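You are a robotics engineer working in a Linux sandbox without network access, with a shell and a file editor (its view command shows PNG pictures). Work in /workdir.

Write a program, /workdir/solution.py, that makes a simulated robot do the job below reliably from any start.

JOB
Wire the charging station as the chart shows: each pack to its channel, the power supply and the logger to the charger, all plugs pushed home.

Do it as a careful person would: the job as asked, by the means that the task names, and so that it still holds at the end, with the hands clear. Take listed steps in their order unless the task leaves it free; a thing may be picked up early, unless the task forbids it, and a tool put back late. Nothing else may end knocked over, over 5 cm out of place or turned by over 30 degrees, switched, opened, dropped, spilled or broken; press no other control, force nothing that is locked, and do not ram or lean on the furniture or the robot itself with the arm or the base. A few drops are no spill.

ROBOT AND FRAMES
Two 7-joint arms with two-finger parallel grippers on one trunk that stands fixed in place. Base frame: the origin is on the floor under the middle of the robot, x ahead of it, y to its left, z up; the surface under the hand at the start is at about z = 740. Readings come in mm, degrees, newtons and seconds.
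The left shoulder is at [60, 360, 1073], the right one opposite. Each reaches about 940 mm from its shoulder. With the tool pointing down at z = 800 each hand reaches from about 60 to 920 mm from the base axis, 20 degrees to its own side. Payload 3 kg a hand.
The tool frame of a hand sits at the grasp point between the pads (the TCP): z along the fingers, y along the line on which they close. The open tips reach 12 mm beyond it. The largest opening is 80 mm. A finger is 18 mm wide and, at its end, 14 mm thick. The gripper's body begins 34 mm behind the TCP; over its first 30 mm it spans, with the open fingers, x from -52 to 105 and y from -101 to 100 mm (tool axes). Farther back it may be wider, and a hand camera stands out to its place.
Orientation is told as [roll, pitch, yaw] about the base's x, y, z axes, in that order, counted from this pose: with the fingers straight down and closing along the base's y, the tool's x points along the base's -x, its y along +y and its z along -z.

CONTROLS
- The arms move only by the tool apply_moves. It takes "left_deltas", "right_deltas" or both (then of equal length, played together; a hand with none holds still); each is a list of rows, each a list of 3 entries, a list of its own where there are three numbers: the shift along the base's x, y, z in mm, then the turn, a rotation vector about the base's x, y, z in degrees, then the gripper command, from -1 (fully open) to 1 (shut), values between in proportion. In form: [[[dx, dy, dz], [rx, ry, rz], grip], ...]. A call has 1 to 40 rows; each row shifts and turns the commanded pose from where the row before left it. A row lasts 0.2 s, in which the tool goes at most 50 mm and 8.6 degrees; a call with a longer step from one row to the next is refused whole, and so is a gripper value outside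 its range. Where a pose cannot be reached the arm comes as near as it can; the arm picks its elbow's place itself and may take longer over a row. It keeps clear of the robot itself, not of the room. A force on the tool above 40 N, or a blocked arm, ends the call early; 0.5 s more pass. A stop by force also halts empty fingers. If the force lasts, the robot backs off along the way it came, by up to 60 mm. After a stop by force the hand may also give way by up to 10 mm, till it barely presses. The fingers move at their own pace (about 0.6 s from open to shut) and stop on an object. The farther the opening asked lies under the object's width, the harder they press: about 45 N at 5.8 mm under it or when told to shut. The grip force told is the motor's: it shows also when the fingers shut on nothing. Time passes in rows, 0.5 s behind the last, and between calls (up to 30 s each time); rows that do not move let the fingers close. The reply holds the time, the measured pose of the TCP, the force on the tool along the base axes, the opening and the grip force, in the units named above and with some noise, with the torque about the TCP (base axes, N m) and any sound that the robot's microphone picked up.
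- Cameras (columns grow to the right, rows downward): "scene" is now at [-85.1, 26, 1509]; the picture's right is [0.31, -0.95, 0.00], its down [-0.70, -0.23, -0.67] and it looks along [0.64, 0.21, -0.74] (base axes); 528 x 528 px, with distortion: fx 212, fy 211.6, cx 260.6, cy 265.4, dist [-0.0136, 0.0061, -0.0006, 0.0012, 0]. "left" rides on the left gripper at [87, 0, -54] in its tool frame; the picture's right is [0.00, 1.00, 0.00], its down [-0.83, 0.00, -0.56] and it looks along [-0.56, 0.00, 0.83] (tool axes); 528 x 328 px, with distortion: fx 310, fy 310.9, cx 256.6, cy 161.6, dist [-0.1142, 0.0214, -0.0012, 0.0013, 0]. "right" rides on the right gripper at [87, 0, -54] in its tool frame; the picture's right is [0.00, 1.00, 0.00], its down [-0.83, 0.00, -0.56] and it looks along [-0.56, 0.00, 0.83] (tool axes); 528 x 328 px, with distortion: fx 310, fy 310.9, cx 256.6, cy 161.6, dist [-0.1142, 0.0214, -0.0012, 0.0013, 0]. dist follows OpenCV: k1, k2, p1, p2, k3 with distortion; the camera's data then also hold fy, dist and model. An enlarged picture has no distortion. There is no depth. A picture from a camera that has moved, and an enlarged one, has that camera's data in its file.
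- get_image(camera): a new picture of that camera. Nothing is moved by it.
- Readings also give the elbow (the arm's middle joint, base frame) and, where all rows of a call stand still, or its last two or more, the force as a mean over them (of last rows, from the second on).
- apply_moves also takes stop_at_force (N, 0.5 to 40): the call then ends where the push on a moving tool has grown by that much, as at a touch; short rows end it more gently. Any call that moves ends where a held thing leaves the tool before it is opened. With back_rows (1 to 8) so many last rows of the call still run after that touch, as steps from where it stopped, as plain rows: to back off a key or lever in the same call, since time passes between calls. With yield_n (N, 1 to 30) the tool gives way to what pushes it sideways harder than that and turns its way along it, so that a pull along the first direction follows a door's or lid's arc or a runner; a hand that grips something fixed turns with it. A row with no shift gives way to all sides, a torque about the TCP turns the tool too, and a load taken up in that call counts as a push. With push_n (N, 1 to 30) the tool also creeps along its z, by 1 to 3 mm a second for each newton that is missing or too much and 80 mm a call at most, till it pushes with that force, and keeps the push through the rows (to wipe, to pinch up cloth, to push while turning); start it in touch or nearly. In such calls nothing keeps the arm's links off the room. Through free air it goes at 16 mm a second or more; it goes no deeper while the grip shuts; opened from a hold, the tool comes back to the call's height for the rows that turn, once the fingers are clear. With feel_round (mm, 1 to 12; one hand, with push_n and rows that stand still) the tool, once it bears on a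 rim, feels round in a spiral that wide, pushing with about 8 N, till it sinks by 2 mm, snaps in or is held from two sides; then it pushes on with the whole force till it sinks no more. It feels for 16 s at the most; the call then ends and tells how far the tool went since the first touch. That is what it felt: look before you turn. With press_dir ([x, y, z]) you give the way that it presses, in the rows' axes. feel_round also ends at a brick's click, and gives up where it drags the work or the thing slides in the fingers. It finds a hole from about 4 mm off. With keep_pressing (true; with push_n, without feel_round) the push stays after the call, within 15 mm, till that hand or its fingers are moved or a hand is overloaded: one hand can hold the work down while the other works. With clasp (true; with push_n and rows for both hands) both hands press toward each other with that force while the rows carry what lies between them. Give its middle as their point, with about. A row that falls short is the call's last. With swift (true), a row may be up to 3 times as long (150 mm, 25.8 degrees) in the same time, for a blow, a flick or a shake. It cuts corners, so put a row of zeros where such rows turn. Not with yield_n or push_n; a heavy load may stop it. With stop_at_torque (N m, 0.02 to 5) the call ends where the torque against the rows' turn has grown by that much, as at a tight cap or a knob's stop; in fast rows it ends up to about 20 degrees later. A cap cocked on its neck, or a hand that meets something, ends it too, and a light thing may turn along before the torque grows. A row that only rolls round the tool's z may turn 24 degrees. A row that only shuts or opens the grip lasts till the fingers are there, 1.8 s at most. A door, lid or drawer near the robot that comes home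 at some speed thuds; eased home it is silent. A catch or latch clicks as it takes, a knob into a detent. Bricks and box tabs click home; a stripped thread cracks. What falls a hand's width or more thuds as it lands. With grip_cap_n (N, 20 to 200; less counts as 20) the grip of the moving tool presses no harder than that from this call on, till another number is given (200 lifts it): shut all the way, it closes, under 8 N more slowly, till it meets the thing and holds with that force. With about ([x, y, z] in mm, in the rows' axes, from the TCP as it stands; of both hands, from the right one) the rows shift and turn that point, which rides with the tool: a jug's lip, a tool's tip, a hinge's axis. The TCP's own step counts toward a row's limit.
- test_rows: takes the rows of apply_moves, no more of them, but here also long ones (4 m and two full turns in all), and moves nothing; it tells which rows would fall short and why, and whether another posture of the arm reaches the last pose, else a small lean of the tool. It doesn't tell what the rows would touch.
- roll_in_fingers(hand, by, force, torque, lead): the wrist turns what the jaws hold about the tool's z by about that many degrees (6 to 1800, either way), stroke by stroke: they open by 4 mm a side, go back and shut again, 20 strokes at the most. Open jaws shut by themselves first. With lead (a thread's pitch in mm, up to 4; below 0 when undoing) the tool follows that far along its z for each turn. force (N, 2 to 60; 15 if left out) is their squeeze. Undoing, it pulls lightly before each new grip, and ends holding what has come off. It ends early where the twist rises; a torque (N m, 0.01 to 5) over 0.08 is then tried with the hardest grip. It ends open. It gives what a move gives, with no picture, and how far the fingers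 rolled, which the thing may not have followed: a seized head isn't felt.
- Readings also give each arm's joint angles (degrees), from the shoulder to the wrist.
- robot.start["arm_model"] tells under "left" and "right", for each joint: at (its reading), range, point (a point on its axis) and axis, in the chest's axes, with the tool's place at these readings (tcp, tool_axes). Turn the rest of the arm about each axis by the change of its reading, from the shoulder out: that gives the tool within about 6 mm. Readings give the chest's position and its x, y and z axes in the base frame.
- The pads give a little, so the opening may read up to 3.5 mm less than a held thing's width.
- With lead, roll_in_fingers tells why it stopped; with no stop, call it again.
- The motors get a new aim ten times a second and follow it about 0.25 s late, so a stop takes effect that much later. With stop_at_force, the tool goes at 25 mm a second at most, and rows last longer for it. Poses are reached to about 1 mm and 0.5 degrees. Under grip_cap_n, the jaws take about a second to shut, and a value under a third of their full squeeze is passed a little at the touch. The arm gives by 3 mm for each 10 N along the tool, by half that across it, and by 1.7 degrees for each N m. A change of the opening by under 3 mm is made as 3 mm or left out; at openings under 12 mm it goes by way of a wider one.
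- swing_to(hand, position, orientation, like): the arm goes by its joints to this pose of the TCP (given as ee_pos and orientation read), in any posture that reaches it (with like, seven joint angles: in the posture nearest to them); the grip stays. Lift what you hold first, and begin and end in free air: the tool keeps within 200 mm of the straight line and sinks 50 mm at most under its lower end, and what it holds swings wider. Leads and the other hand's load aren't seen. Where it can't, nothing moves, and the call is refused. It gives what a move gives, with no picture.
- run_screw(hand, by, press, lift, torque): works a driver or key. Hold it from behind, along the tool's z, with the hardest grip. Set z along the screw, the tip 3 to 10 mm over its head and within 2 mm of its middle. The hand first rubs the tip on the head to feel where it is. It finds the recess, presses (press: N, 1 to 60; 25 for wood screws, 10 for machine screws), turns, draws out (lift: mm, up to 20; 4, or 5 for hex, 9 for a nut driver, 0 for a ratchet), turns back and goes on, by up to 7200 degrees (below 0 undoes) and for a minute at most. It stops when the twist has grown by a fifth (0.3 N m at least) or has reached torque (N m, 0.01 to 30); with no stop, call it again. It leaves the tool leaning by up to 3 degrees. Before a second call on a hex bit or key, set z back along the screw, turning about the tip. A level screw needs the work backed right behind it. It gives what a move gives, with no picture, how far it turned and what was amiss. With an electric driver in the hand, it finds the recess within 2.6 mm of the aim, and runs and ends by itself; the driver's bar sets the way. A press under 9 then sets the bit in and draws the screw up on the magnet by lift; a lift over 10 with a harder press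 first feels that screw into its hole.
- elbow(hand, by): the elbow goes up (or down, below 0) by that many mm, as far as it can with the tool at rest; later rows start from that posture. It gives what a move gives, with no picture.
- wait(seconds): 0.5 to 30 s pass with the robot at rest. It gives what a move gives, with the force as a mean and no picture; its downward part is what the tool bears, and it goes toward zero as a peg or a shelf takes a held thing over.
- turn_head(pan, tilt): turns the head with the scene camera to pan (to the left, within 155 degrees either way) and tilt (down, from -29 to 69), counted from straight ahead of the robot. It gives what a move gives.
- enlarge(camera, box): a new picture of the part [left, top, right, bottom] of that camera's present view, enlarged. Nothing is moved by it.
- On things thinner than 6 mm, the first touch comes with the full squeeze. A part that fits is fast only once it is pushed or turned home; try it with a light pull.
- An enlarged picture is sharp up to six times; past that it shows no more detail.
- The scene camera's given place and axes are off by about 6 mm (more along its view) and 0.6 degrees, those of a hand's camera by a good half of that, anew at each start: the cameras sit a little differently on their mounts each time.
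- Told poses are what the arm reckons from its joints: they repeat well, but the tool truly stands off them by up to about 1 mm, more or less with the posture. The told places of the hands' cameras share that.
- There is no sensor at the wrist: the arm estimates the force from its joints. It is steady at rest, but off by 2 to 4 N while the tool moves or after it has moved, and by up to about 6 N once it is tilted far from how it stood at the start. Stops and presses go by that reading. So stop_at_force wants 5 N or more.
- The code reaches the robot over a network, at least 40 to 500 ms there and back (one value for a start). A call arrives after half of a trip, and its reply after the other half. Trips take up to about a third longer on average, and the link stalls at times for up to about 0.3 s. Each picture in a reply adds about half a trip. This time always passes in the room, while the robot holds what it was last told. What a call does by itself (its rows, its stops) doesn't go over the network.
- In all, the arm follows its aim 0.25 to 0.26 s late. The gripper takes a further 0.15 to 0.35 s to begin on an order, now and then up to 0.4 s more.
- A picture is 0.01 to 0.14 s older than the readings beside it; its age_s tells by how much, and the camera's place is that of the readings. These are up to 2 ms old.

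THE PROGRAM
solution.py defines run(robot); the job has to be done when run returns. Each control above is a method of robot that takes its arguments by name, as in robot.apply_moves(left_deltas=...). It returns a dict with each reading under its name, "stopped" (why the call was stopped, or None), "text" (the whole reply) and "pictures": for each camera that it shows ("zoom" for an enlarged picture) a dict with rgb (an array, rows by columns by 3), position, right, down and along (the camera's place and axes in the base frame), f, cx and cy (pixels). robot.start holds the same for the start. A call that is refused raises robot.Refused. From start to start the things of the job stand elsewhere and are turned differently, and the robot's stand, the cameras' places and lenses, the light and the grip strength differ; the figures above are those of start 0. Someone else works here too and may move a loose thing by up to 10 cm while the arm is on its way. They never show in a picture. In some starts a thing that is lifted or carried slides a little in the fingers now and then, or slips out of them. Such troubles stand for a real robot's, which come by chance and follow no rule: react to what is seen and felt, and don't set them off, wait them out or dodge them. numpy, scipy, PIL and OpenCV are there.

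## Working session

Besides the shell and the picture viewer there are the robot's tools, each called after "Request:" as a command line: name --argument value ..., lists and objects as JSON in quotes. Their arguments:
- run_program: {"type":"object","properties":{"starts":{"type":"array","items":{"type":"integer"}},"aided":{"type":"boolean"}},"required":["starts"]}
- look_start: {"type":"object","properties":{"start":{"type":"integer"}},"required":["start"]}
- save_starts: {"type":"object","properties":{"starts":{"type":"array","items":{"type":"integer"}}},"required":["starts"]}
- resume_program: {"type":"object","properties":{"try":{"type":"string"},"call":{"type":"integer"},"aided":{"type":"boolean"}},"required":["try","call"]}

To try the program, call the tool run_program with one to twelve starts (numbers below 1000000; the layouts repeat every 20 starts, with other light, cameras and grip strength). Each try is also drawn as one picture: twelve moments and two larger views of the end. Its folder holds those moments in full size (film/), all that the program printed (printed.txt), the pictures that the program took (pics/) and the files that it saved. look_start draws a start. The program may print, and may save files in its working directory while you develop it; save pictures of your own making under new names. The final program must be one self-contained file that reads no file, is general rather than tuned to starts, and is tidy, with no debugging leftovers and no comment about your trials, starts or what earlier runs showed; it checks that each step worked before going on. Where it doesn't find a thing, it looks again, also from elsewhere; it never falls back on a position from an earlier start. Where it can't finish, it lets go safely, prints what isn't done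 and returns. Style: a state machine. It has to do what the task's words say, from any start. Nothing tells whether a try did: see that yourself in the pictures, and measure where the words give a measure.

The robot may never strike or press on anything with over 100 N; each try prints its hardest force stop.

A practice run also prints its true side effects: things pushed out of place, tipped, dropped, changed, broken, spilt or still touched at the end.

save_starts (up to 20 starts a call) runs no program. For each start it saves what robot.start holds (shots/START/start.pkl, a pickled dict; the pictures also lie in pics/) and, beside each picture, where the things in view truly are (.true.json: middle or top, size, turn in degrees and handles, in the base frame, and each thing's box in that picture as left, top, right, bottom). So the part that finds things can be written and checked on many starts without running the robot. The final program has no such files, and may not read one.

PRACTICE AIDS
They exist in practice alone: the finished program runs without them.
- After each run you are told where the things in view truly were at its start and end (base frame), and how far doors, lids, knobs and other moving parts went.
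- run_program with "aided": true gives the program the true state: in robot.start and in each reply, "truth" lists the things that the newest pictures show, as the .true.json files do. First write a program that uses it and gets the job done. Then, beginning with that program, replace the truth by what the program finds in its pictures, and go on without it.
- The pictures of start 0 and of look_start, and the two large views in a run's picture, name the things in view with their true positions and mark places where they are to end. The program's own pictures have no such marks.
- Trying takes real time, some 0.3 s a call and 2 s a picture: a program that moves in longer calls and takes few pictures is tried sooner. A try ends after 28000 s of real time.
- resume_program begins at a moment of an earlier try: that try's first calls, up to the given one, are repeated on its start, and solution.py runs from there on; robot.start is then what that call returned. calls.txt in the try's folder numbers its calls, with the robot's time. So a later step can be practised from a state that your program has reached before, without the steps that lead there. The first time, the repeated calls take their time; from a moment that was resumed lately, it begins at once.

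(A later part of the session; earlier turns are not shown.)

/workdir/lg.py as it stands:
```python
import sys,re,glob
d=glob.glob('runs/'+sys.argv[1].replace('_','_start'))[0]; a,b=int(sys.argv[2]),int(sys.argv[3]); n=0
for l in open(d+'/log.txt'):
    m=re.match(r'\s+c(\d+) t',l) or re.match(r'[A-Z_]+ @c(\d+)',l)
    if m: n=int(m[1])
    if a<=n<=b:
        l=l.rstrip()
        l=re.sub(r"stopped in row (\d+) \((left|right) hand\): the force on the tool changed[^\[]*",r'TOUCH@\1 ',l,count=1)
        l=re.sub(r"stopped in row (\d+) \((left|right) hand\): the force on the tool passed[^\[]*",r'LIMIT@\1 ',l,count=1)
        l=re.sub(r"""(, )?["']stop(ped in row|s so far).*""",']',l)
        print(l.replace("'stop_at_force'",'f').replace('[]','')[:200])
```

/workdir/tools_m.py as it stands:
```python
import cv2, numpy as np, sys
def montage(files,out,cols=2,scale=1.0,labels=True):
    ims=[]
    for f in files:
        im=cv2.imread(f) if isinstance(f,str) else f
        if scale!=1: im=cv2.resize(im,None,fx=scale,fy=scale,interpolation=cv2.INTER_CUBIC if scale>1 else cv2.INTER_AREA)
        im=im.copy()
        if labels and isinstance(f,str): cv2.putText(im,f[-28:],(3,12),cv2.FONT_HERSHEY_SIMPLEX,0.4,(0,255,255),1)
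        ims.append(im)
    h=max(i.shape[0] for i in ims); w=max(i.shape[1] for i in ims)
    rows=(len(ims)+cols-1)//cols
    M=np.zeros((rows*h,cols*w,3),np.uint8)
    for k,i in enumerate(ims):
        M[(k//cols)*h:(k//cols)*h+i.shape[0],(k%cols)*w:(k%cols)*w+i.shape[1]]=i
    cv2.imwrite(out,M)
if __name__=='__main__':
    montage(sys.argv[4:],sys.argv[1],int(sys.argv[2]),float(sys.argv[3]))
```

```bash
cd /workdir && python3 show.py 020_81 | cut -c1-200; for s in 80 87; do echo == $s; python3 show.py 020_$s | cut -c1-200; done
```

```text
c41 4a w PLUG_IN>11 r 4.3 |ok
c57 5b b PLUG_IN>3 l 0.0 |ok
c73 2a y PLUG_IN>1 l 0.0 |ok
c89 4b w PULL>8 l 8.6
c102 4b w PLUG_IN>8 l 1.5 |ok
c118 2b y PULL>5 l 9.2
c131 2b y PLUG_IN>5 l 0.3 |ok
c147 0b y PLUG_IN>4 l 0.0 |ok
c163 0a y PLUG_IN>2 l 0.0 |ok
c179 1a y PLUG_IN>10 r 0.0 |ok
c195 1b y PLUG_IN>6 l 2.5 ENTRY |ok
c214 3b y PLUG_IN>7 l 4.6 ENTRY |feel |ok
c234 3a y PLUG_IN>9 r 6.5 ENTRY |ok
c254 5a b PULL>0 l 14.0 |APPROACH: the cord of the black plug is not where it was
c260 5a b PULL>0 l 16.0 |APPROACH: the cord of the black plug is not where it was
c266 5a b PULL>0 l 19.5 |APPROACH: the cord of the black plug is not where it was
c272 5a b PULL>0 l 19.1 |APPROACH: the cord of the black plug is not where it was
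c278 5a b PULL>0 l 20.7 ENTRY |PINCH: the fingers did not get a clean hold of the black lead
c291 (unseen 5a) 5a b PULL>0 l 16.5 |APPROACH: the cord of the black plug is not where it was
c297 (unseen 5a) 5a b PULL>0 l 20.1 |APPROACH: the cord of the black plug is not where it was
c303 (unseen 5a) 5a b PULL>0 l 21.3 |APPROACH: the cord of the black plug is not where it was
c309 (unseen 5a) 5a b PULL>0 l 23.0 |APPROACH: the cord of the black plug is not where it was
c315 (unseen 5a) 5a b PULL>0 l 24.2 |APPROACH: the cord of the black plug is not where it was
c321 (unseen 5a) 5a b PULL>0 l 26.5 |APPROACH: the cord of the black plug is not where it was
c327 (unseen 5a) 5a b PULL>0 l 25.7 |APPROACH: the cord of the black plug is not where it was
c333 (unseen 5a) 5a b PULL>0 l 28.9 ENTRY |APPROACH: the cord of the black plug is not where it was
c339 (unseen 5a) 5a b PULL>0 l 30.3 |APPROACH: the cord of the black plug is not where it was
c345 (unseen 5a) 5a b PULL>0 l 32.2 |APPROACH: the cord of the black plug is not where it was
c351 (unseen 5a) 5a b PULL>0 l 31.3 |APPROACH: the cord of the black plug is not where it was
c357 (unseen 5a) 5a b PULL>0 l 34.8 |APPROACH: the cord of the black plug is not where it was
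c363 (unseen 5a) 5a b PULL>0 l 35.2 |APPROACH: the cord of the black plug is not where it was
c369 (unseen 5a) 5a b PULL>0 l 34.8 |APPROACH: the cord of the black plug is not where it was
c375 (unseen 5a) 5a b PULL>0 l 38.2 ENTRY |APPROACH: the cord of the black plug is not where it was
c381 (unseen 5a) 5a b PULL>0 l 40.3 ENTRY |APPROACH: the cord of the black plug is not where it was
c387 (unseen 5a) 5a b PULL>0 l 40.9 ENTRY
c403 5a b PULL>0 l 41.0
c416 5a b PULL>0 l 41.4 ENTRY
c432 5a b PULL>0 l 43.4 ENTRY
c448 5a b PLUG_IN>0 l 1.5 ENTRY |ok
c511 - y SECURE>5 l 0 |POP@c517 |PRESS: a yellow plug has come out
c526 5b b PRESS>3 l 0.0 |POP@c532 |ok
c539 2a y PRESS>1 l 0.0 |POP@c545 |ok
c552 0a y PRESS>2 l 0.0 |POP@c558 |ok
c565 3b y PRESS>7 l 0.0 |POP@c571 |ok
c578 4b w PRESS>8 l 0.0 |POP@c584 |ok
c591 0b y PRESS>4 l 0.0 |POP@c597 |ok
c604 1b y PRESS>6 l 0.0 |POP@c610 |ok
c617 1a y PRESS>10 r 0.0 |POP@c623 |ok
c630 3a y PRESS>9 l 0.0 |POP@c636 |ok
c643 4a w PRESS>11 r 0.0 |POP@c649 |ok
c656 5a b PRESS>0 l 0.0 |POP@c662 |ok
c669 2b y PULL>5 l 21.1
c681 2b y PULL>5 l 22.1 |APPROACH: the cord of the yellow plug is not where it was
c687 2b y PULL>5 l 26.5 |APPROACH: the cord of the yellow plug is not where it was
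c693 2b y PULL>5 l 26.6 |APPROACH: the cord of the yellow plug is not where it was
c699 2b y PULL>5 l 29.4 |APPROACH: the cord of the yellow plug is not where it was
c705 2b y PULL>5 l 31.3 ENTRY |PINCH: the fingers did not get a clean hold of the yellow lead
c718 2b y PULL>5 l 32.7 |APPROACH: the cord of the yellow plug is not where it was
c724 2b y PULL>5 l 33.3 |APPROACH: the cord of the yellow plug is not where it was
c730 2b y PULL>5 l 36.7 |APPROACH: the cord of the yellow plug is not where it was
c736 2b y PULL>5 l 37.6 ENTRY |APPROACH: the cord of the yellow plug is not where it was
c742 2b y PULL>5 l 36.3 |APPROACH: the cord of the yellow plug is not where it was
c748 2b y PULL>5 l 40.5 ENTRY |APPROACH: the cord of the yellow plug is not where it was
c754 2b y PULL>5 l 42.4 |APPROACH: the cord of the yellow plug is not where it was
c760 2b y PULL>5 l 43.6 |APPROACH: the cord of the yellow plug is not where it was
c766 2b y PULL>5 l 45.5 ENTRY |APPROACH: the cord of the yellow plug is not where it was
c772 2b y PULL>5 l 47.1 ENTRY |APPROACH: the cord of the yellow plug is not where it was
c778 2b y PULL>5 l 47.5 ENTRY |APPROACH: the cord of the yellow plug is not where it was
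c784 2b y PULL>5 l 49.5 |APPROACH: the cord of the yellow plug is not where it was
c790 2b y PULL>5 l 51.0 |APPROACH: the cord of the yellow plug is not where it was
c796 2b y PULL>5 l 53.1 ENTRY |PINCH: something is in the way of the yellow plug
c807 2b y PULL>5 l 39.8 |APPROACH: the cord of the yellow plug is not where it was
c813 2b y PULL>5 l 42.5 |APPROACH: the cord of the yellow plug is not where it was
c819 2b y PULL>5 l 44.2 |APPROACH: the cord of the yellow plug is not where it was
c825 2b y PULL>5 l 45.9 |APPROACH: the cord of the yellow plug is not where it was
c831 2b y PULL>5 l 47.7 |APPROACH: the cord of the yellow plug is not where it was
c837 2b y PULL>5 l 46.6
c849 2b y PULL>5 l 46.2
c861 2b y PULL>5 l 53.2
c873 2b y PULL>5 l 50.5 |PINCH: the fingers did not get a clean hold of the yellow lead
c883
c885
c888
c891
c893 |Not done: the right plug is not home in channel 2
== 80
c41 2b y PLUG_IN>4 l 3.3 |ok
c57 2a y PLUG_IN>2 l 0.3 |ok
c73 5a b PLUG_IN>0 l 0.6 |ok
c89 5b b PLUG_IN>3 l 1.1 |ok
c105 3a y PLUG_IN>9 l 2.6 |ok
c121 3b y PULL>7 l 13.4
c134 3b y PULL>7 l 14.1
c147 4a w PLUG_IN>8 l 0.0 |ok
c163 0a y PLUG_IN>6 l 0.6 |ok
c179 0b y PLUG_IN>10 r 0.3 |ok
c195 1b y PULL>5 l 10.9
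c208 4b w PULL>11 l 17.5
c221 1a y PLUG_IN>5 l 6.7 |ok
c237 1b y PLUG_IN>1 l 0.0 |ok
c253 4b w PULL>11 l 19.7
c267 4b w PULL>11 l 20.0
c280 3b y PULL>7 l 20.8 |PINCH: the fingers did not get a clean hold of the yellow lead
c290 3b y PULL>7 r 21.6
c303 3b y PULL>7 r 22.1
c316 3b y PULL>7 r 21.9
c329 3b y PULL>7 r 24.4
c341 3b y PLUG_IN>7 l 5.6 ENTRY |ok
c360 4b w PLUG_IN>11 r 10.3 SLIDE ENTRY |TAKE: the fingers did not get a clean hold of the white lead
c374 4b w PULL>11 l 19.3 ENTRY
c390 4b w PLUG_IN>11 r 2.5 ENTRY |ok
c490 - b SECURE>0 l 0 |All twelve plugs are home.
== 87
c43 3b y PLUG_IN>4 l 0.3 |ok
c59 3a y PLUG_IN>2 l 2.7 SLIDE |ok
c77 4a w PLUG_IN>8 l 0.8 |ok
c93 4b w PLUG_IN>11 r 0.0 |ok
c109 5a b PLUG_IN>0 l 3.1 ENTRY |ok
c128 5b b PLUG_IN>3 l 1.1 |ok
c144 0b y PLUG_IN>7 l 2.8 ENTRY |laydown
c162 1b y PLUG_IN>1 l 5.8 SLIDE ENTRY |ok
c183 1a y PLUG_IN>5 l 3.5 ENTRY |TAKE: something is in the way of the yellow plug
c196 1a y PLUG_IN>5 l 7.8 ENTRY |TAKE: something is in the way of the yellow plug
c210 1a y PLUG_IN>5 l 8.5 ENTRY |TAKE: something is in the way of the yellow plug
c223 0b y PLUG_IN>7 l 5.4 ENTRY (pitch 10 z 10) |TAKE: something is in the way of the yellow plug
c236 0a y PULL>9 l 9.4
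c249 0a y PLUG_IN>9 r 2.6 |ok
c265 0b y PLUG_IN>7 l 9.9 SLIDE ENTRY (pitch 10 z 8) |TAKE: the fingers did not get a clean hold of the yellow lead
c279 0b y PLUG_IN>7 l 4.1 (pitch 12 z 9) |ok
c295 2b y PLUG_IN>6 l 5.3 ENTRY |ok
c314 2a y PULL>10 r 21.5 ENTRY
c330 2a y PLUG_IN>10 r 2.5 |ok
c346 1a y PULL>5 l 15.6 ENTRY |PINCH: the fingers did not get a clean hold of the yellow lead
c359 1a y PULL>5 l 15.4 ENTRY |PINCH: the fingers did not get a clean hold of the yellow lead
c372 1a y PULL>5 l 18.0 ENTRY |PINCH: the fingers did not get a clean hold of the yellow lead |POP@c382
c385 3a y PRESS>2 l 0.0 |PRESS: a yellow plug has come out
c394 1a y PULL>5 l 12.2
c407 3a y PLUG_IN>2 l 4.3 ENTRY |ok
c426 1a y PLUG_IN>5 l 16.2 ENTRY (pitch 4 z 10) |ok
c528 - b SECURE>0 l 0 |All twelve plugs are home.
```

```bash
cd /workdir && python3 lg.py 020_86 111 208 | sed -E 's/ J( -?[0-9]+){7}//' | cut -c1-170 | grep -vE "rank"; python3 show.py 020_86 111 126 153 169 184 209
```

```text
CHOOSE @c111
    0a:S9 0b:S7 1a:(-87,156,-3) 1b:(-91,111,-6) 2a:(-112,-163,-12)C 2b:(-127,-179,0) 3a:S5 3b:(-119,294,57) 4a:(-88,-16,-20) 4b:(-105,-61,-19)C 5a:S3 5b:(-27,156,-1)
    -> 3b yellow PLUG_IN goal 1 left cost 0.0 [-123.6  287.3   14.9] yaw 57 tilt 15 open 29
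APPROACH @c111
   c112 t239.1 l n7 [-123.6  287.7   86.5] y15 p-8.0 w 29.0 F [-1.4, 0.7, 1.6]
   c114 t243.0 l n8 [-124.2  287.4   75. ] y57 p-15.0 w 29.0 F [0.7, 1.8, 1.2]
    near yellow [-119.1  285.7    6. ] 57 shift [ 0.1 -8.4] 0 q 1
TAKE @c115
   c116 t248.9 l n18 [-123.4  278.9   14.9] y57 p-14.7 w 29.0 F [-2.3, 0.8, 1.1] {f: 8}
   c117 t250.5 l n2 [-123.4  278.9   14.9] y57 p-14.7 w 16.2 F [-2.5, 1.1, 1.2]
GAUGE @c117
   c118 t253.8 l n12 [-55.2 225.3  61.6] y0 p-15.1 w 16.2 F [-1.6, 1.8, 1.1]
    gauge yellow exp [  5.4   0.  -10.7] 15.0 got [ 1.6  1.5 -4.6] 37.1 q 20.4
LAY_DOWN @c119
   c120 t256.9 l n5 [-84.3 228.6  62.5] y-0 p-24.0 w 16.2 F [-2.0, 2.2, 1.1]
   c121 t259.9 l n11 [-84.2 229.   16.3] y-0 p-23.8 w 16.2 F [-0.9, 2.2, 1.1] {f: 8}
   c122 t261.4 l n2 [-84.2 229.   16.4] y-0 p-23.8 w 26.1 F [-0.9, 2.3, 1.2]
SURVEY @c122
   c123 t264.9 l n13 [-55.2 229.5 199.5] y-0 p-0.1 w 26.1 F [-1.2, 1.8, 1.7]
   c124 t268.1 l n8 [-181.1  440.9  286.9] y0 p-0.3 w 26.1 F [-2.3, -0.2, -0.8]
CHOOSE @c126
    0a:S9 0b:S7 1a:(-86,154,-3) 1b:(-91,111,-6) 2a:(-112,-163,-12)C 2b:(-127,-179,0) 3a:S5 3b:(-69,241,25) 4a:(-88,-16,-20) 4b:(-105,-61,-19)C 5a:S3 5b:(-16,158,1)
    -> 5b black PLUG_IN goal 0 left cost 0.0 [-24.  157.4  14.9] yaw 1 tilt 15 open 24  SLIDE
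APPROACH @c126
   c127 t274.8 l n10 [-24.  156.8  86.5] y-41 p-7.6 w 23.1 F [-2.4, 1.6, 1.0]
   c129 t278.0 l n8 [-24.1 157.3  76.4] y1 p-15.2 w 23.1 F [-3.5, 2.8, 2.3]
    near black [-19.5 157.1   6. ] -0 shift [-3.5 -0.5] -2 q 1
TAKE @c130
   c131 t283.3 l n18 [-27.9 157.1  13.6] y-0 p-15.1 w 23.1 F [-3.1, 2.8, 1.7] {f: 8}
   c132 t285.1 l n2 [-28.1 157.3  13.6] y-0 p-15.1 w 10.9 F [-3.7, 3.0, 1.1]
   c133 t286.6 l n3 [-27.9 157.5  16.4] y-0 p-14.9 w 10.9 F [-6.8, 0.8, -1.1]
   c134 t292.1 l n23 [-58.7 157.3  18.1] y-0 p-15.1 w 10.6 F [-0.7, 3.7, -0.2] {f: 6}
GAUGE @c134
   c135 t295.7 l n14 [-125.8  240.    62.6] y-0 p-0.2 w 10.6 F [-2.3, 2.3, 0.7]
    gauge black exp [ 5.7  0.  -9.5] 15.0 got [ 5.3 -0.2 -7.2] 18.8 q 6.5
INSERT @c136
   c137 t299.6 l n11 [-30.  295.7  36.2] y-0 p-18.7 w 10.6 F [-2.0, 1.7, 1.3]
   c138 t302.8 l n29 [-27.2 295.9  32.2] y1 p-17.4 w 10.9 F [-2.4, 2.4, 1.2] {f: 24} TOUCH@12 
   c139 t318.6 l n10 [-22.  290.1  29.6] y2 p-15.1 w 10.9 F [-5.6, 3.7, -2.1] {'push_n': 28, 'feel_round': 4} stopped in row 10 (left hand): it sank and bears again, or i
    push black 0 left FAILED dev [-6.7 -5.1 -7.4]
   c140 t320.6 l n6 [-39.1 290.   29.8] y2 p-15.2 w 10.9 F [-2.7, 1.3, 0.5]
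GAUGE @c140
   c141 t323.1 l n8 [-125.1  239.8   62. ] y-0 p0.2 w 10.9 F [-0.7, 1.2, 2.0]
    gauge black exp [ 5.3 -0.2 -7.2] 18.8 got [ 4.5  0.3 -6.8] 18.0 q 7.1
INSERT @c142
   c143 t327.0 l n11 [-29.7 294.8  37.5] y-0 p-18.2 w 10.9 F [-1.6, 2.3, 2.5]
   c144 t331.6 l n30 [-18.  294.2  30.6] y1 p-17.2 w 10.9 F [-3.3, 3.6, 1.4] {f: 24} TOUCH@19 
   c145 t337.2 l n31 [ -9.3 295.   28.3] y1 p-15.9 w 11.2 F [-4.3, 2.9, 4.7] {f: 32} TOUCH@24 
    push black 0 left FAILED dev [ 5.   0.3 -8.7]
   c146 t339.3 l n6 [-25.  294.9  28.5] y1 p-16.1 w 11.2 F [0.8, 2.0, 5.7]
LAY_DOWN @c146
   c147 t341.4 l n6 [-87.6 299.2  60.8] y0 p-17.7 w 11.2 F [1.8, 1.5, 0.4]
   c148 t344.3 l n11 [-86.5 299.3  28.3] y0 p-18.3 w 11.2 F [-2.5, -0.1, 6.5] {f: 8} TOUCH@10 
   c149 t345.9 l n2 [-87.1 299.3  26.5] y0 p-18.3 w 21.4 F [-1.6, 1.4, 2.1]
SURVEY @c149
   c150 t349.2 l n12 [-55.2 299.4 199.4] y-0 p0.2 w 21.4 F [-1.2, 1.5, 3.0]
   c151 t351.5 l n7 [-182.9  441.4  286.4] y0 p-0.2 w 21.4 F [-1.6, 0.6, 1.4]
CHOOSE @c153
    0a:S9 0b:S7 1a:(-87,151,-2) 1b:(-91,112,-3) 2a:(-112,-163,-12)C 2b:(-127,-179,0) 3a:S5 3b:(-72,241,32) 4a:(-88,-16,-20) 4b:(-105,-61,-19)C 5a:S3 5b:(-61,318,35)
    -> 3b yellow PLUG_IN goal 1 left cost 1.0 [-79.  236.7  14.9] yaw 32 tilt 15 open 29
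APPROACH @c153
   c154 t357.8 l n8 [-78.5 236.7  86.2] y-10 p-7.8 w 29.4 F [-0.9, 1.7, -0.2]
   c156 t361.0 l n8 [-78.7 236.7  76.5] y32 p-15.1 w 29.4 F [-1.7, 2.2, 0.3]
    near yellow [-73.7 235.9   6. ] 32 shift [-1.5 -5. ] 0 q 1
TAKE @c157
   c158 t366.9 l n18 [-80.9 231.9  14.5] y32 p-15.1 w 29.4 F [-0.2, 1.5, 0.9] {f: 8}
   c159 t368.6 l n2 [-81.  231.8  14.6] y32 p-15.1 w 16.2 F [-0.3, 1.6, 1.2]
GAUGE @c159
   c160 t371.4 l n9 [-55.  225.   61.9] y0 p-15.1 w 16.2 F [-3.4, 0.5, -0.5]
    gauge yellow exp [  5.5   0.  -10.3] 15.0 got [  5.4   4.1 -10.3] 15.0 q 58.3
INSERT @c161
   c162 t374.1 l n5 [-30.4 220.5  40.5] y-0 p-14.6 w 16.2 F [-2.4, 2.6, 2.2]
   c163 t378.8 l n28 [-16.2 221.   40.3] y-0 p-14.9 w 15.8 F [-5.7, 2.7, 0.7] {f: 24} TOUCH@19 ['heard: snap']
    push yellow 1 left OK dev [ 0.7  0.1 -0.2]
RELEASE @c163
   c164 t380.7 l n2 [-16.2 221.1  40.4] y-0 p-14.9 w 25.1 F [-2.3, 2.9, 0.4]
   c165 t382.2 l n3 [-20.1 221.4  75.4] y-0 p-15.1 w 25.1 F [-3.0, 2.0, 1.3]
SURVEY @c165
   c166 t385.2 l n11 [-20.3 221.4 200. ] y-0 p-0.3 w 25.1 F [-1.3, 0.9, 0.9]
   c167 t387.9 l n9 [-182.2  441.5  287.1] y-0 p-0.1 w 25.1 F [-1.3, 0.4, 2.2]
CHOOSE @c169
    0a:S9 0b:S7 1a:(-80,151,-10) 1b:(-92,111,-4) 2a:(-112,-163,-12)C 2b:(-127,-179,0) 3a:S5 3b:S1 4a:(-88,-16,-20) 4b:(-105,-61,-19)C 5a:S3 5b:(-61,319,36)
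    -> 5b black PLUG_IN goal 0 left cost 1.3 [-67.6 314.5  14.9] yaw 28 tilt 15 open 27
APPROACH @c169
   c170 t393.8 l n7 [-67.1 313.8  85.8] y-14 p-7.7 w 28.1 F [-1.4, 2.6, 1.4]
   c172 t396.9 l n8 [-67.9 314.3  76.9] y28 p-15.1 w 28.1 F [-3.0, 2.1, 0.6]
    near black [-63.5 313.7   6. ] 36 shift [-2.4 -5.5] -0 q 1
TAKE @c173
   c174 t402.2 l n18 [-69.7 308.9  14.2] y28 p-15.1 w 28.1 F [-1.3, 2.6, 2.7] {f: 8}
   c175 t403.9 l n2 [-69.6 308.9  14.3] y28 p-15.1 w 10.9 F [-1.1, 2.5, 2.6]
GAUGE @c175
   c176 t406.6 l n9 [-124.7  240.7   61.6] y-0 p0.2 w 10.9 F [-0.7, 1.9, 1.0]
    gauge black exp [  5.6   0.  -10. ] 15.0 got [ -0.    2.8 -13.2] 14.8 q 16.0
LAY_DOWN @c177
   c178 t409.7 l n5 [-123.4  276.8   61.6] y-0 p-14.7 w 10.9 F [-1.8, 2.1, -1.9]
   c179 t413.3 l n10 [-124.3  276.9   20.8] y0 p-14.7 w 10.9 F [-2.4, 3.0, 1.3] {f: 8}
   c180 t414.8 l n2 [-124.3  277.    20.8] y0 p-14.7 w 21.1 F [-2.5, 3.0, 1.5]
SURVEY @c180
   c181 t418.3 l n13 [-55.4 277.2 199. ] y0 p-0.0 w 21.1 F [-1.5, 0.9, 2.8]
   c182 t420.7 l n7 [-182.2  441.   286.4] y-0 p-0.1 w 21.1 F [-1.3, 0.6, 0.4]
CHOOSE @c184
    0a:S9 0b:S7 1a:(-80,151,-9) 1b:(-91,111,-6) 2a:(-112,-163,-12)C 2b:(-127,-179,0) 3a:S5 3b:S1 4a:(-88,-16,-20) 4b:(-105,-61,-19)C 5a:S3 5b:(-118,295,42)
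    -> 5b black PLUG_IN goal 0 left cost 2.0 [-124.4  289.3   14.9] yaw 42 tilt 15 open 24
APPROACH @c184
   c185 t427.9 l n7 [-124.2  288.9   86.7] y0 p-7.9 w 24.1 F [-3.3, 3.1, 1.3]
   c187 t430.9 l n8 [-123.7  289.6   75.5] y42 p-15.1 w 24.1 F [-2.5, 0.8, 0.8]
    near black [-121.  288.    6.] 44 shift [-2.6 -6.6] 2 q 1
TAKE @c188
   c189 t436.2 l n18 [-127.5  283.    14.8] y44 p-15.1 w 24.1 F [-0.3, 1.4, 1.8] {f: 8}
   c190 t437.9 l n2 [-127.5  283.    14.8] y44 p-15.0 w 10.9 F [-0.2, 1.3, 1.8]
GAUGE @c190
   c191 t440.9 l n11 [-124.5  240.5   61.6] y0 p-0.1 w 10.9 F [-0.4, 0.9, 1.8]
    gauge black exp [  5.4   0.  -10.6] 15.0 got [ 6.3 -0.1 -7.5] 14.5 q 5.8
INSERT @c192
   c193 t444.8 l n11 [-30.8 294.8  38.1] y-0 p-14.5 w 10.9 F [-2.9, 1.5, 1.0]
   c194 t449.3 l n28 [-18.5 295.4  36.5] y0 p-14.3 w 10.9 F [-2.3, 2.0, 1.0] {f: 24} TOUCH@18 
   c195 t455.4 l n32 [ -6.1 295.   31.1] y0 p-13.2 w 11.2 F [-4.6, 0.8, 2.2] {f: 32} TOUCH@26 
    push black 0 left FAILED dev [ 9.8 -0.1 -6.5]
   c196 t457.5 l n6 [-23.1 295.3  30.4] y0 p-13.3 w 11.2 F [-0.8, 1.7, 2.8]
GAUGE @c196
   c197 t460.2 l n9 [-125.3  240.4   61.6] y-0 p0.2 w 11.2 F [-1.8, 1.2, 1.5]
    gauge black exp [ 6.3 -0.1 -7.5] 14.5 got [ 6.2  0.  -6.7] 14.4 q 5.4
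INSERT @c198
   c199 t464.2 l n11 [-30.1 294.9  37.7] y0 p-14.6 w 11.2 F [-1.6, 3.1, -0.1]
   c200 t470.9 l n29 [ -5.4 294.2  36. ] y-0 p-14.2 w 11.6 F [-3.6, 3.4, 1.1] {f: 24} TOUCH@29 
   c201 t474.3 l n31 [ -5.1 294.5  35.1] y0 p-13.8 w 11.6 F [-5.2, 4.2, 0.3] {f: 32} TOUCH@13 
    push black 0 left FAILED dev [10.5 -0.5 -1.8]
   c202 t476.4 l n6 [-22.2 294.5  36. ] y0 p-13.9 w 11.6 F [-2.5, 2.5, 0.7]
LAY_DOWN @c202
   c203 t478.4 l n6 [-87.8 290.2  61.8] y-0 p-14.5 w 11.6 F [-1.8, 2.6, 1.7]
   c204 t481.2 l n11 [-87.2 290.4  30.1] y-0 p-14.6 w 11.6 F [-1.2, 1.7, 4.5] {f: 8} TOUCH@10 
   c205 t484.0 l n2 [-86.5 290.5  30.6] y-0 p-14.5 w 21.4 F [-1.3, 1.5, 0.3]
SURVEY @c205
   c206 t487.3 l n12 [-56.2 290.5 196.9] y0 p-0.2 w 21.4 F [-2.1, 2.7, 0.5]
   c207 t489.5 l n7 [-182.5  441.6  286.3] y-0 p0.1 w 21.4 F [-2.4, 1.4, 0.4]
```

View /workdir/tmp/m.png

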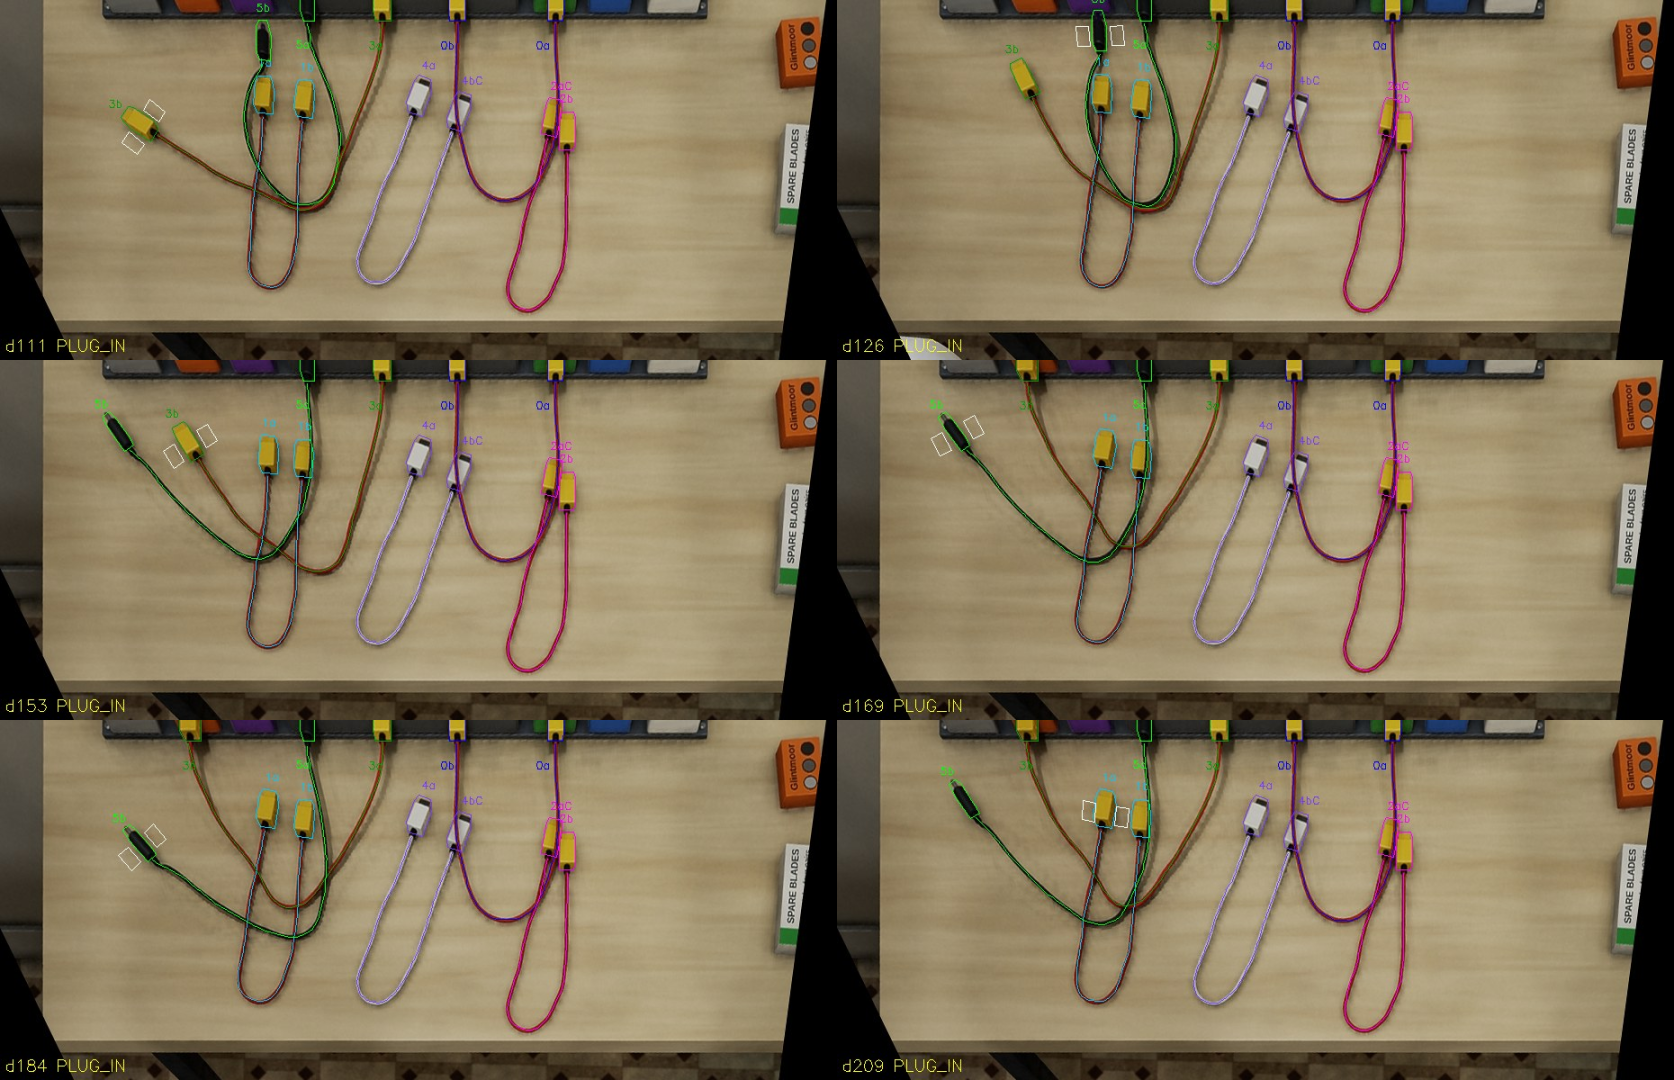

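```bash
cd /workdir && python3 lg.py 020_86 0 110 | grep -E "fit_station|frames|gauge|near|push|CALIB" | cut -c1-230; for s in 74 75 76 77 78 79 80 81 82 83 87; do grep -h fit_station runs/020_start$s/log.txt | tail -2 | cut -c45-200; done; cat src/b_station.py
```

```text
    fit_station from [660. 111. 740.] to [653.9 121.5 740.4] -0.41 mount [-0.   1.1  1.4] [-1.7 -6.1  3.2] pads 0 sightings [0, 1, 2, 3, 4, 5, 6, 4, 5, 6, 7, 8, 9, 10, 11]
CALIBRATE @c7
    fit_station from [645.7 131.3 740. ] to [641.9 128.7 743.3] -0.04 mount [-2.3 -0.9  2.6] [-0.3  1.5  0.4] pads 4 sightings [0, 1, 2, 3, 4, 0, 1, 2, 2, 3, 4, 5, 6, 5, 6, 7, 8, 9, 9, 10, 11]
   frames [(array([641.9, 128.7, 743.3]), np.float64(-0.04), array([-2.3, -0.9,  2.6])), (array([653.9, 121.5, 740.4]), np.float64(-0.41), None)]
CALIBRATE @c25
    fit_station from [654.7 128.3 740. ] to [649.2 125.6 739.7] 0.12 mount [-2.3 -2.3  6.3] [ 6.1 -1.8 -1.8] pads 4 sightings [7, 8, 9, 10, 11, 9, 10, 11, 5, 6, 7, 8, 9, 2, 3, 4, 5, 6]
   frames [(array([641.9, 128.7, 743.3]), np.float64(-0.04), array([-2.3, -0.9,  2.6])), (array([649.2, 125.6, 739.7]), np.float64(0.12), array([-2.3, -2.3,  6.3]))]
    near yellow [ -37.7 -122.3    6. ] 22 shift [-1.  -1.5] 1 q 1
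    gauge yellow exp [ 5.7  0.  -9.7] 15.0 got [ 5.5  3.6 -9.5] 15.0 q 62.2
    push yellow 7 left OK dev [-0.5 -0.4  0.2]
    near yellow [ -17.5 -165.4    6. ] 28 shift [-0.5  0. ] 1 q 1
    gauge yellow exp [  5.4   0.  -10.6] 15.0 got [ 5.4 -0.3 -9.2] 16.6 q 73.0
    push yellow 9 right OK dev [0.3 0.  0.5]
    near black [-29.9 107.2   6. ] 2 shift [-3.1 -0.1] 0 q 1
    gauge black exp [  7.2   0.  -12. ] 21.0 got [  3.9  -0.2 -15. ] 20.8 q 14.7
   c88 t183.7 l n10 [-3.8 95.6 49.7] y-0 p-12.1 w 0.0 F [-0.9, 1.3, 0.9] J 44 37 -26 122 38 16 -12 {'push_n': 28, 'feel_round': 4} stopped in row 10 (left hand): the held thing left the tool; the comm
    push black 3 left OK dev [13.2 -4.6  5.1]
    near yellow [-96.9 248.4   6. ] 25 shift [-2.  -4.2] 0 q 1
    gauge yellow exp [  5.6   0.  -10.1] 15.0 got [ 4.4  4.  -9.2] 15.2 q 61.8
    push yellow 5 left OK dev [-0.9  0.   0.4]
[649.7 224.8 739.3] -0.02 mount [ 2.6  2.1 -8.3] [ 2.  -0.8 -0.1] pads 4 sightings [0, 1, 2, 3, 4, 0, 1, 2, 1, 2, 3, 4, 5, 6, 4, 5, 6, 7, 8, 9, 8, 9, 10, 11
[649.9 224.9 739.9] 0.04 mount [ 0.2  3.9 -3.6] [-0.3  1.5 -0.2] pads 4 sightings [7, 8, 9, 10, 11, 9, 10, 11, 5, 6, 7, 8, 9, 10]
[599.2 224.4 739.3] -0.22 mount [3.6 1.1 1.3] [-0.8  1.  -0.6] pads 5 sightings [0, 1, 2, 3, 0, 1, 2, 2, 3, 4, 5, 6, 4, 5, 6, 7, 8, 9, 8, 9, 10, 11]
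[599.8 224.8 739.9] 0.02 mount [-4.5 -0.7 13.7] [0.  1.4 1.1] pads 4 sightings [8, 9, 10, 11, 9, 10, 11, 5, 6, 7, 8, 9, 2, 3, 4, 5, 6]
[749.4 125.2 739.1] -0.05 mount [-1.4  1.  -0.9] [-1.5  0.2 -4.1] pads 4 sightings [0, 1, 2, 3, 4, 0, 1, 2, 1, 2, 3, 4, 5, 6, 4, 5, 6, 7, 8, 9, 8, 9, 10, 11
[750.6 126.3 740.7] -0.19 mount [ 2.  -0.1  2.3] [-0.9  1.   0.4] pads 4 sightings [7, 8, 9, 10, 11, 9, 10, 11, 5, 6, 7, 8, 9]
[748.8 173.7 739.2] -0.13 mount [0.2 2.7 1.5] [-5.7 -0.5 -2. ] pads 4 sightings [0, 1, 2, 3, 4, 0, 1, 2, 2, 3, 4, 5, 6, 4, 5, 6, 7, 8, 9, 8, 9, 10, 11]
[751.2 174.4 740.4] -0.18 mount [ 3.9 -1.   0.2] [ 1.1 -7.2  3.8] pads 4 sightings [7, 8, 9, 10, 11, 9, 10, 11, 5, 6, 7, 8, 9]
[700.  125.3 739.3] -0.02 mount [ 3.6  2.2 -1.6] [-1.4  3.7 -1.2] pads 4 sightings [0, 1, 2, 3, 4, 0, 1, 2, 1, 2, 3, 4, 5, 6, 4, 5, 6, 7, 8, 9, 8, 9, 10, 11
[700.  124.2 739.1] 0.03 mount [-3.3 -1.7 -0.6] [3.1 2.6 0.6] pads 4 sightings [7, 8, 9, 10, 11, 9, 10, 11, 5, 6, 7, 8, 9, 2, 3, 4, 5, 6, 7]
[700.  124.6 740. ] -0.01 mount [0.2 2.  0.3] [-0.8  1.3  1.5] pads 4 sightings [0, 1, 2, 3, 4, 0, 1, 2, 2, 3, 4, 5, 6, 4, 5, 6, 7, 8, 9, 8, 9, 10, 11]
[699.7 125.1 739.4] 0.03 mount [-2.9 -2.7 -0.1] [-1.9  4.5  0.1] pads 4 sightings [6, 7, 8, 9, 10, 11, 9, 10, 11, 5, 6, 7, 8, 9, 2, 3, 4, 5, 6]
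[749.5 175.  739.5] 0.01 mount [-0.9  0.8 -1.6] [ 4.3  2.2 -0.4] pads 4 sightings [0, 1, 2, 3, 4, 0, 1, 2, 1, 2, 3, 4, 5, 6, 4, 5, 6, 7, 8, 9, 8, 9, 10, 11]
[750.1 174.6 738.8] -0.04 mount [-0.5 -1.5 -2. ] [ 6.2 -0.2  1.8] pads 4 sightings [7, 8, 9, 10, 11, 9, 10, 11, 5, 6, 7, 8, 9]
[799.7 174.6 739.8] -0.03 mount [-1.  -2.9 -1.6] [-0.1  1.8  0.3] pads 4 sightings [0, 1, 2, 3, 4, 0, 1, 2, 2, 3, 4, 5, 6, 4, 5, 6, 7, 8, 9, 8, 9, 10, 11]
[800.1 175.1 739.8] 0.06 mount [0.7 1.4 2.7] [ 3.5  0.  -2.1] pads 4 sightings [7, 8, 9, 10, 11, 9, 10, 11, 5, 6, 7, 8, 9]
[699.9 125.6 740.1] 0.08 mount [-0.1 -1.7 -1.4] [-4.8 -1.4 -3.7] pads 4 sightings [0, 1, 2, 3, 4, 0, 1, 2, 2, 3, 4, 5, 6, 5, 6, 7, 8, 9, 8, 9, 10, 11]
[699.6 124.8 740. ] 0.05 mount [ 0.7 -1.3  2.9] [1.  0.5 2.9] pads 4 sightings [7, 8, 9, 10, 11, 9, 10, 11, 5, 6, 7, 8, 9, 2, 3, 4, 5, 6, 7]
[749.3 125.2 739.4] 0.04 mount [ 3.2 -1.3 -0.2] [-2.1 -1.7  2.1] pads 4 sightings [0, 1, 2, 3, 4, 0, 1, 2, 2, 3, 4, 5, 6, 4, 5, 6, 7, 8, 9, 8, 9, 10, 11]
[750.3 124.6 740.8] 0.06 mount [2.3 2.9 4.4] [-2.1  7.2 -0.8] pads 4 sightings [6, 7, 8, 9, 10, 11, 9, 10, 11, 5, 6, 7, 8, 9]
[700.1 125.5 739.3] 0.03 mount [ 0.7  1.6 -0.7] [-0.5  1.7 -0.9] pads 4 sightings [0, 1, 2, 3, 4, 0, 1, 2, 1, 2, 3, 4, 5, 6, 4, 5, 6, 7, 8, 9, 8, 9, 10, 11]
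[700.1 125.6 740.3] 0.22 mount [  0.3  -2.5 -14. ] [-10.7   1.2   3. ] pads 4 sightings [7, 8, 9, 10, 11, 9, 10, 11, 5, 6, 7, 8, 9, 2, 3, 4, 5, 6, 7]
# --------------------------------------------------------------------------
# Seeing the station and its chart
# --------------------------------------------------------------------------
def pack_colours(rgb):
    """How much each pixel has of each pack colour."""
    hsv = cv2.cvtColor((np.asarray(rgb, np.float32) + 4) / 259, cv2.COLOR_RGB2HSV)
    strong = ramp(hsv[..., 1], 0.3, 0.55)
    return [strong * ramp(abs(wrap(hsv[..., 0] - hue)), *((19, 11) if name == 'orange' else (36, 22)))
            for name, hue in PACK_HUES.items()]


def pack_scores(view, places):
    """Match of each pack's front with each colour, for station places (x, y, yaw)."""
    face = grid([0], [-16, 0, 16], [-14, 13])
    spots = np.vstack([face, grid([0], [-15, 15], [0]), grid([0], [-4, 0, 4], [0]), grid([-8], [-14, 0, 14], [-31])])
    weights = np.r_[[1 / 8] * 8, [-0.4 / 3] * 6]
    local = spots + np.array([socket_place(k) for k in PACKS])[:, None]
    cos, sin = (f(np.radians(places[:, 2]))[:, None, None] for f in (np.cos, np.sin))
    uv = view.project(np.stack([places[:, 0, None, None] + cos * local[..., 0] - sin * local[..., 1],
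                                places[:, 1, None, None] + sin * local[..., 0] + cos * local[..., 1],
                                TABLE_Z + local[..., 2] + 0 * cos], -1))
    return np.stack([sample(colour, uv) @ weights for colour in pack_colours(view.rgb)], -1)


def search_station(view, places, steps):
    """Best of the given station places, refined; with the score of each pack and colour."""
    for step in (*steps, None):
        scores = np.concatenate([pack_scores(view, part) for part in np.array_split(places, len(places) // 8000 + 1)])
        total = np.max([scores[:, range(4), order].sum(1) for order in itertools.permutations(range(4))], 0)
        best = total.argmax()
        if step is None:
            x, y, yaw = places[best]
            return level_pose([x, y, TABLE_Z, yaw]), scores[best]
        places = places[best] + grid(*[np.arange(-4, 5)] * 3) * step


def find_socket(view, k, reach):
    """Pixel place of a socket's middle, sought within reach of where it should be."""
    width, height = HOLE[SOCKET_KIND[k]]
    place = socket_place(k)
    blur = max(0.35, 0.9 * norm(place - view.camera.pos) / view.f[0])
    step = blur / 2.5
    half = np.array([width, height]) / 2 + 0.3 + 3 * blur
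    n = (half / step).astype(int)
    a, b = np.meshgrid(*(np.arange(-m, m + 1) * step for m in n))
    outside = np.hypot(a, b) - width / 2 if width == height else np.maximum(abs(a) - width / 2, abs(b) - height / 2)
    rim, hole = (np.exp(-((outside - at) / blur) ** 2) for at in (blur - 0.05, -blur - 0.35))
    points = plane_points(place, [0, 1, 0], [0, 0, 1], *((-h - reach, h + reach) for h in half), step)
    if view.margin(points[::len(points) - 1, ::points.shape[1] - 1]).min() < 0:
        return None
    match = cv2.matchTemplate(np.log(view.colours(points).max(2) + 8) + np.log(view.colours(points).min(2) + 8),
                              (rim / rim.sum() - hole / hole.sum()).astype(np.float32), cv2.TM_CCORR)
    j, i = np.unravel_index(match.argmax(), match.shape)
    if match[j, i] < 0.7 or not (0 < i < match.shape[1] - 1 and 0 < j < match.shape[0] - 1):
        return None
    return view.project(points[n[1], n[0]] + step * np.array([0, sub_pixel(match[j], i), sub_pixel(match[:, i], j)]))


def find_pad(view, side, opening):
    """The rear outer corner of a finger's pad: its point in the hand's frame and its pixel, or None."""
    corner = np.array([PAD_CORNER[0], side * (opening / 2 + PAD_CORNER[1]), PAD_CORNER[2]])
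    points = plane_points(corner, [0, side, 0], [0, 0, -1], (-14, 11), (-17, 10), 0.1)
    grey = cv2.GaussianBlur(np.maximum(view.colours(points), 0).mean(2), (0, 0), 2)
    pattern = np.zeros((100, 70), np.float32)
    pattern[:80, :50], pattern[:80, 50:], pattern[80:, :50] = -1 / 4000, 0.5 / 1600, 0.5 / 1000
    match = cv2.matchTemplate(np.log(grey + 5), pattern, cv2.TM_CCORR)
    j, i = np.add(np.unravel_index(match.argmax(), match.shape), (80, 50))
    edges = (np.diff(grey[j - 80:j - 20, i - 15:i + 15].mean(0)), np.diff(grey[j - 15:j + 15, i - 50:i - 10].mean(1)))
    if match.max() < 0.8 or any(edge.argmax() in (0, len(edge) - 1) for edge in edges):
        return None
    across, down = (0.1 * (sub_pixel(edge, edge.argmax()) - 14.5) for edge in edges)
    return corner, view.project(points[j, i] + [0, side * across, -down])


def fit_station(views, frame, spread, pads=(), reaches=(8, 3)):
    """Fit the station's frame and the camera's mount to the sockets (and finger pads) in view.

    spread: how far the mount may be off (mm, degrees). pads: (view, hand pose, point, pixel).
    Returns the frame, the mount and the sightings (view, socket, pixel) that agree with them.
    """
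    def misses(x, sightings):
        station, mount = level_pose(x[6:]), small_pose(x)
        marks = [(view.seen_from(station, mount), socket_place(k), uv) for view, k, uv in sightings]
        marks += [(view.seen_from(hand, mount), point, uv) for view, hand, point, uv in pads]
        return np.array([(view.project(point) - uv) * norm(point - view.camera.pos) / view.f
                         for view, point, uv in marks]).reshape(-1, 2)

    def residuals(x, sightings):
        return np.r_[misses(x, sightings).ravel() / noise, x[:3] / spread[0], x[3:6] / spread[1], (x[8] - TABLE_Z) / 3]

    noise = 0.07 * spread[0]
    x = np.r_[np.zeros(6), frame.pos, frame.yaw]
    for reach in reaches:
        sightings = [(view, k, find_socket(view.seen_from(level_pose(x[6:]), small_pose(x)), k, reach))
                     for view in views for k in range(len(SOCKET_Y))]
        sightings = [s for s in sightings if s[2] is not None]
        x = least_squares(residuals, x, loss='soft_l1', args=(sightings,)).x
        x = least_squares(residuals, x, loss='cauchy', args=(sightings,)).x
    agree = [s for s, miss in zip(sightings, norm(misses(x, sightings))) if miss < 5 * noise]
    return level_pose(x[6:]), small_pose(x), agree


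def read_packs(views):
    """The colour of each pack, or None unless all four are clear and different."""
    fronts = np.array([socket_place(k) + grid([0], range(-12, 13, 4), (-16, -12, 10, 14)) for k in PACKS])
    shares = np.max([np.mean(pack_colours(view.colours(fronts)), -1) for view in views], 0)
    colours = [list(PACK_HUES)[n] for n in shares.argmax(0)]
    return colours if shares.max(0).min() > 0.5 and len(set(colours)) == len(PACKS) else None


def read_chart(view):
    """Pack colours in the order of the channels that their drawn wires run to, or None."""
    (x, left, low), (_, right, high) = CHART_CORNERS
    rgb = view.colours(plane_points([x, left, high], [0, -1, 0], [0, 0, -1], (0, left - right), (0, high - low), 1.0))
    rgb = np.maximum(rgb, 0)
    paper = np.median(rgb[rgb.min(2) > np.percentile(rgb.min(2), 75)], 0)
    rgb = np.minimum(rgb / paper, 1.3) * 190
    legs = {}
    for name, colour in zip(PACK_HUES, pack_colours(rgb)):
        mask = ((colour > 0.2) & (rgb.max(2) - rgb.min(2) > 35)).astype(np.uint8)
        parts, count = ndimage.label(cv2.dilate(mask, np.ones((7, 11), np.uint8)))
        if count == 0:
            return None
        drawing = (parts == 1 + np.argmax(ndimage.sum(mask, parts, range(1, count + 1)))) & (mask > 0)
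        heights = drawing.sum(0)
        columns = np.nonzero(heights > 14)[0]
        if len(columns) < 10:
            return None
        far = columns[abs(columns - np.median(columns)) > 35]
        if len(far) == 0 or np.ptp(far) > 14:
            return None
        legs[name] = np.median(far)
    gaps = np.diff(sorted(legs.values()))
    return sorted(legs, key=legs.get) if gaps.min() > 0.6 * gaps.max() else None
```

```bash
cd /workdir && cat replay.py | head -60; ls runs/020_start86/pics | head -40; python3 lg.py 020_86 7 25 | cut -c1-150; cat runs/020_start86/pics/010*.json
```

```text
"""Replay a logged run through the solution that made it (kept in the run folder), up to a call; gives the Job."""
import pickle,types,os,glob,numpy as np
class Stop(BaseException): pass
class Fake:
    replay=True
    class Refused(Exception): pass
    def __init__(s,d,upto): s.start,s.log=pickle.load(open(d+'/log.pkl','rb')); s.n=0; s.upto=upto
    def __getattr__(s,name):
        def call(**kw):
            if s.n>=min(s.upto,len(s.log)): raise Stop
            nm,k,r=s.log[s.n]; s.n+=1
            assert nm==name,(s.n,nm,name)
            if isinstance(r,str): raise s.Refused(r)
            return r
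        return call
000_left.json
000_left.png
000_right.json
000_right.png
000_scene.json
000_scene.png
004_scene.json
004_scene.png
005_zoom.json
005_zoom.png
006_zoom.json
006_zoom.png
007_zoom.json
007_zoom.png
008_zoom.json
008_zoom.png
012_zoom.json
012_zoom.png
015_zoom.json
015_zoom.png
018_left.json
018_left.png
020_left.json
020_left.png
023_left.json
023_left.png
025_left.json
025_left.png
028_left.json
028_left.png
034_zoom.json
034_zoom.png
038_zoom.json
038_zoom.png
040_right.json
040_right.png
043_right.json
043_right.png
045_right.json
045_right.png
CALIBRATE @c7
   c8 t11.2 l n8 [-199.7  230.4   74.6] y0 p-0.1 w 79.9 F [-1.5, 1.9, 0.4] J -1 9 2 156 -0 14 1
   c9 t12.5 l n2 [-199.8  230.5   74.5] y0 p-0.2 w 79.9 F [-1.4, 1.9, 0.4] J -1 9 2 156 -0 14 1
   c11 t14.9 l n2 [-199.7  230.1   75.1] y0 p0.4 w 29.7 F [-2.2, 0.3, -0.1] J -0 9 1 156 -2 16 2
   c12 t16.1 l n2 [-199.7  230.    75.1] y0 p0.4 w 29.7 F [-2.2, 0.3, -0.1] J -0 9 1 156 -2 16 2
   c14 t18.6 l n5 [-69.4 195.1  99.7] y0 p-15.0 w 79.9 F [-2.9, 2.4, 1.4] J 5 18 -1 141 -5 6 9
   c16 t20.7 l n3 [-42.4 249.7  82.1] y-0 p-15.0 w 79.9 F [-0.9, 4.1, 1.6] J -6 23 2 137 -4 5 -0
   c18 t23.1 l n5 [-41.9  89.5  82.9] y-0 p-15.0 w 79.9 F [-2.7, 2.6, 2.5] J 22 24 -7 134 -6 7 20
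   c20 t25.7 l n5 [-42.2 -69.4  81.6] y-0 p-15.0 w 79.9 F [-1.3, 1.9, 0.2] J 40 31 -11 121 -6 15 37
   c22 t28.3 l n5 [ -41.8 -230.6   82.3] y0 p-15.2 w 79.9 F [-1.9, 3.2, -0.1] J 51 43 -11 98 -6 29 48
    fit_station from [645.7 131.3 740. ] to [641.9 128.7 743.3] -0.04 mount [-2.3 -0.9  2.6] [-0.3  1.5  0.4] pads 4 sightings [0, 1, 2, 3, 4, 0, 1, 2
   c24 t32.4 l n11 [ -39.5 -227.5  199.4] y-0 p-0.2 w 79.9 F [0.8, 0.5, 0.2] J 42 36 -3 86 2 58 39
   c25 t37.0 l n18 [-182.3  441.5  286.3] y0 p0.1 w 79.9 F [-0.2, 1.8, 0.7] J 9 -16 -36 140 -12 54 -19
   frames [(array([641.9, 128.7, 743.3]), np.float64(-0.04), array([-2.3, -0.9,  2.6])), (array([653.9, 121.5, 740.4]), np.float64(-0.41), None)]
CALIBRATE @c25cat: 'runs/020_start86/pics/010*.json': No such file or directory
```

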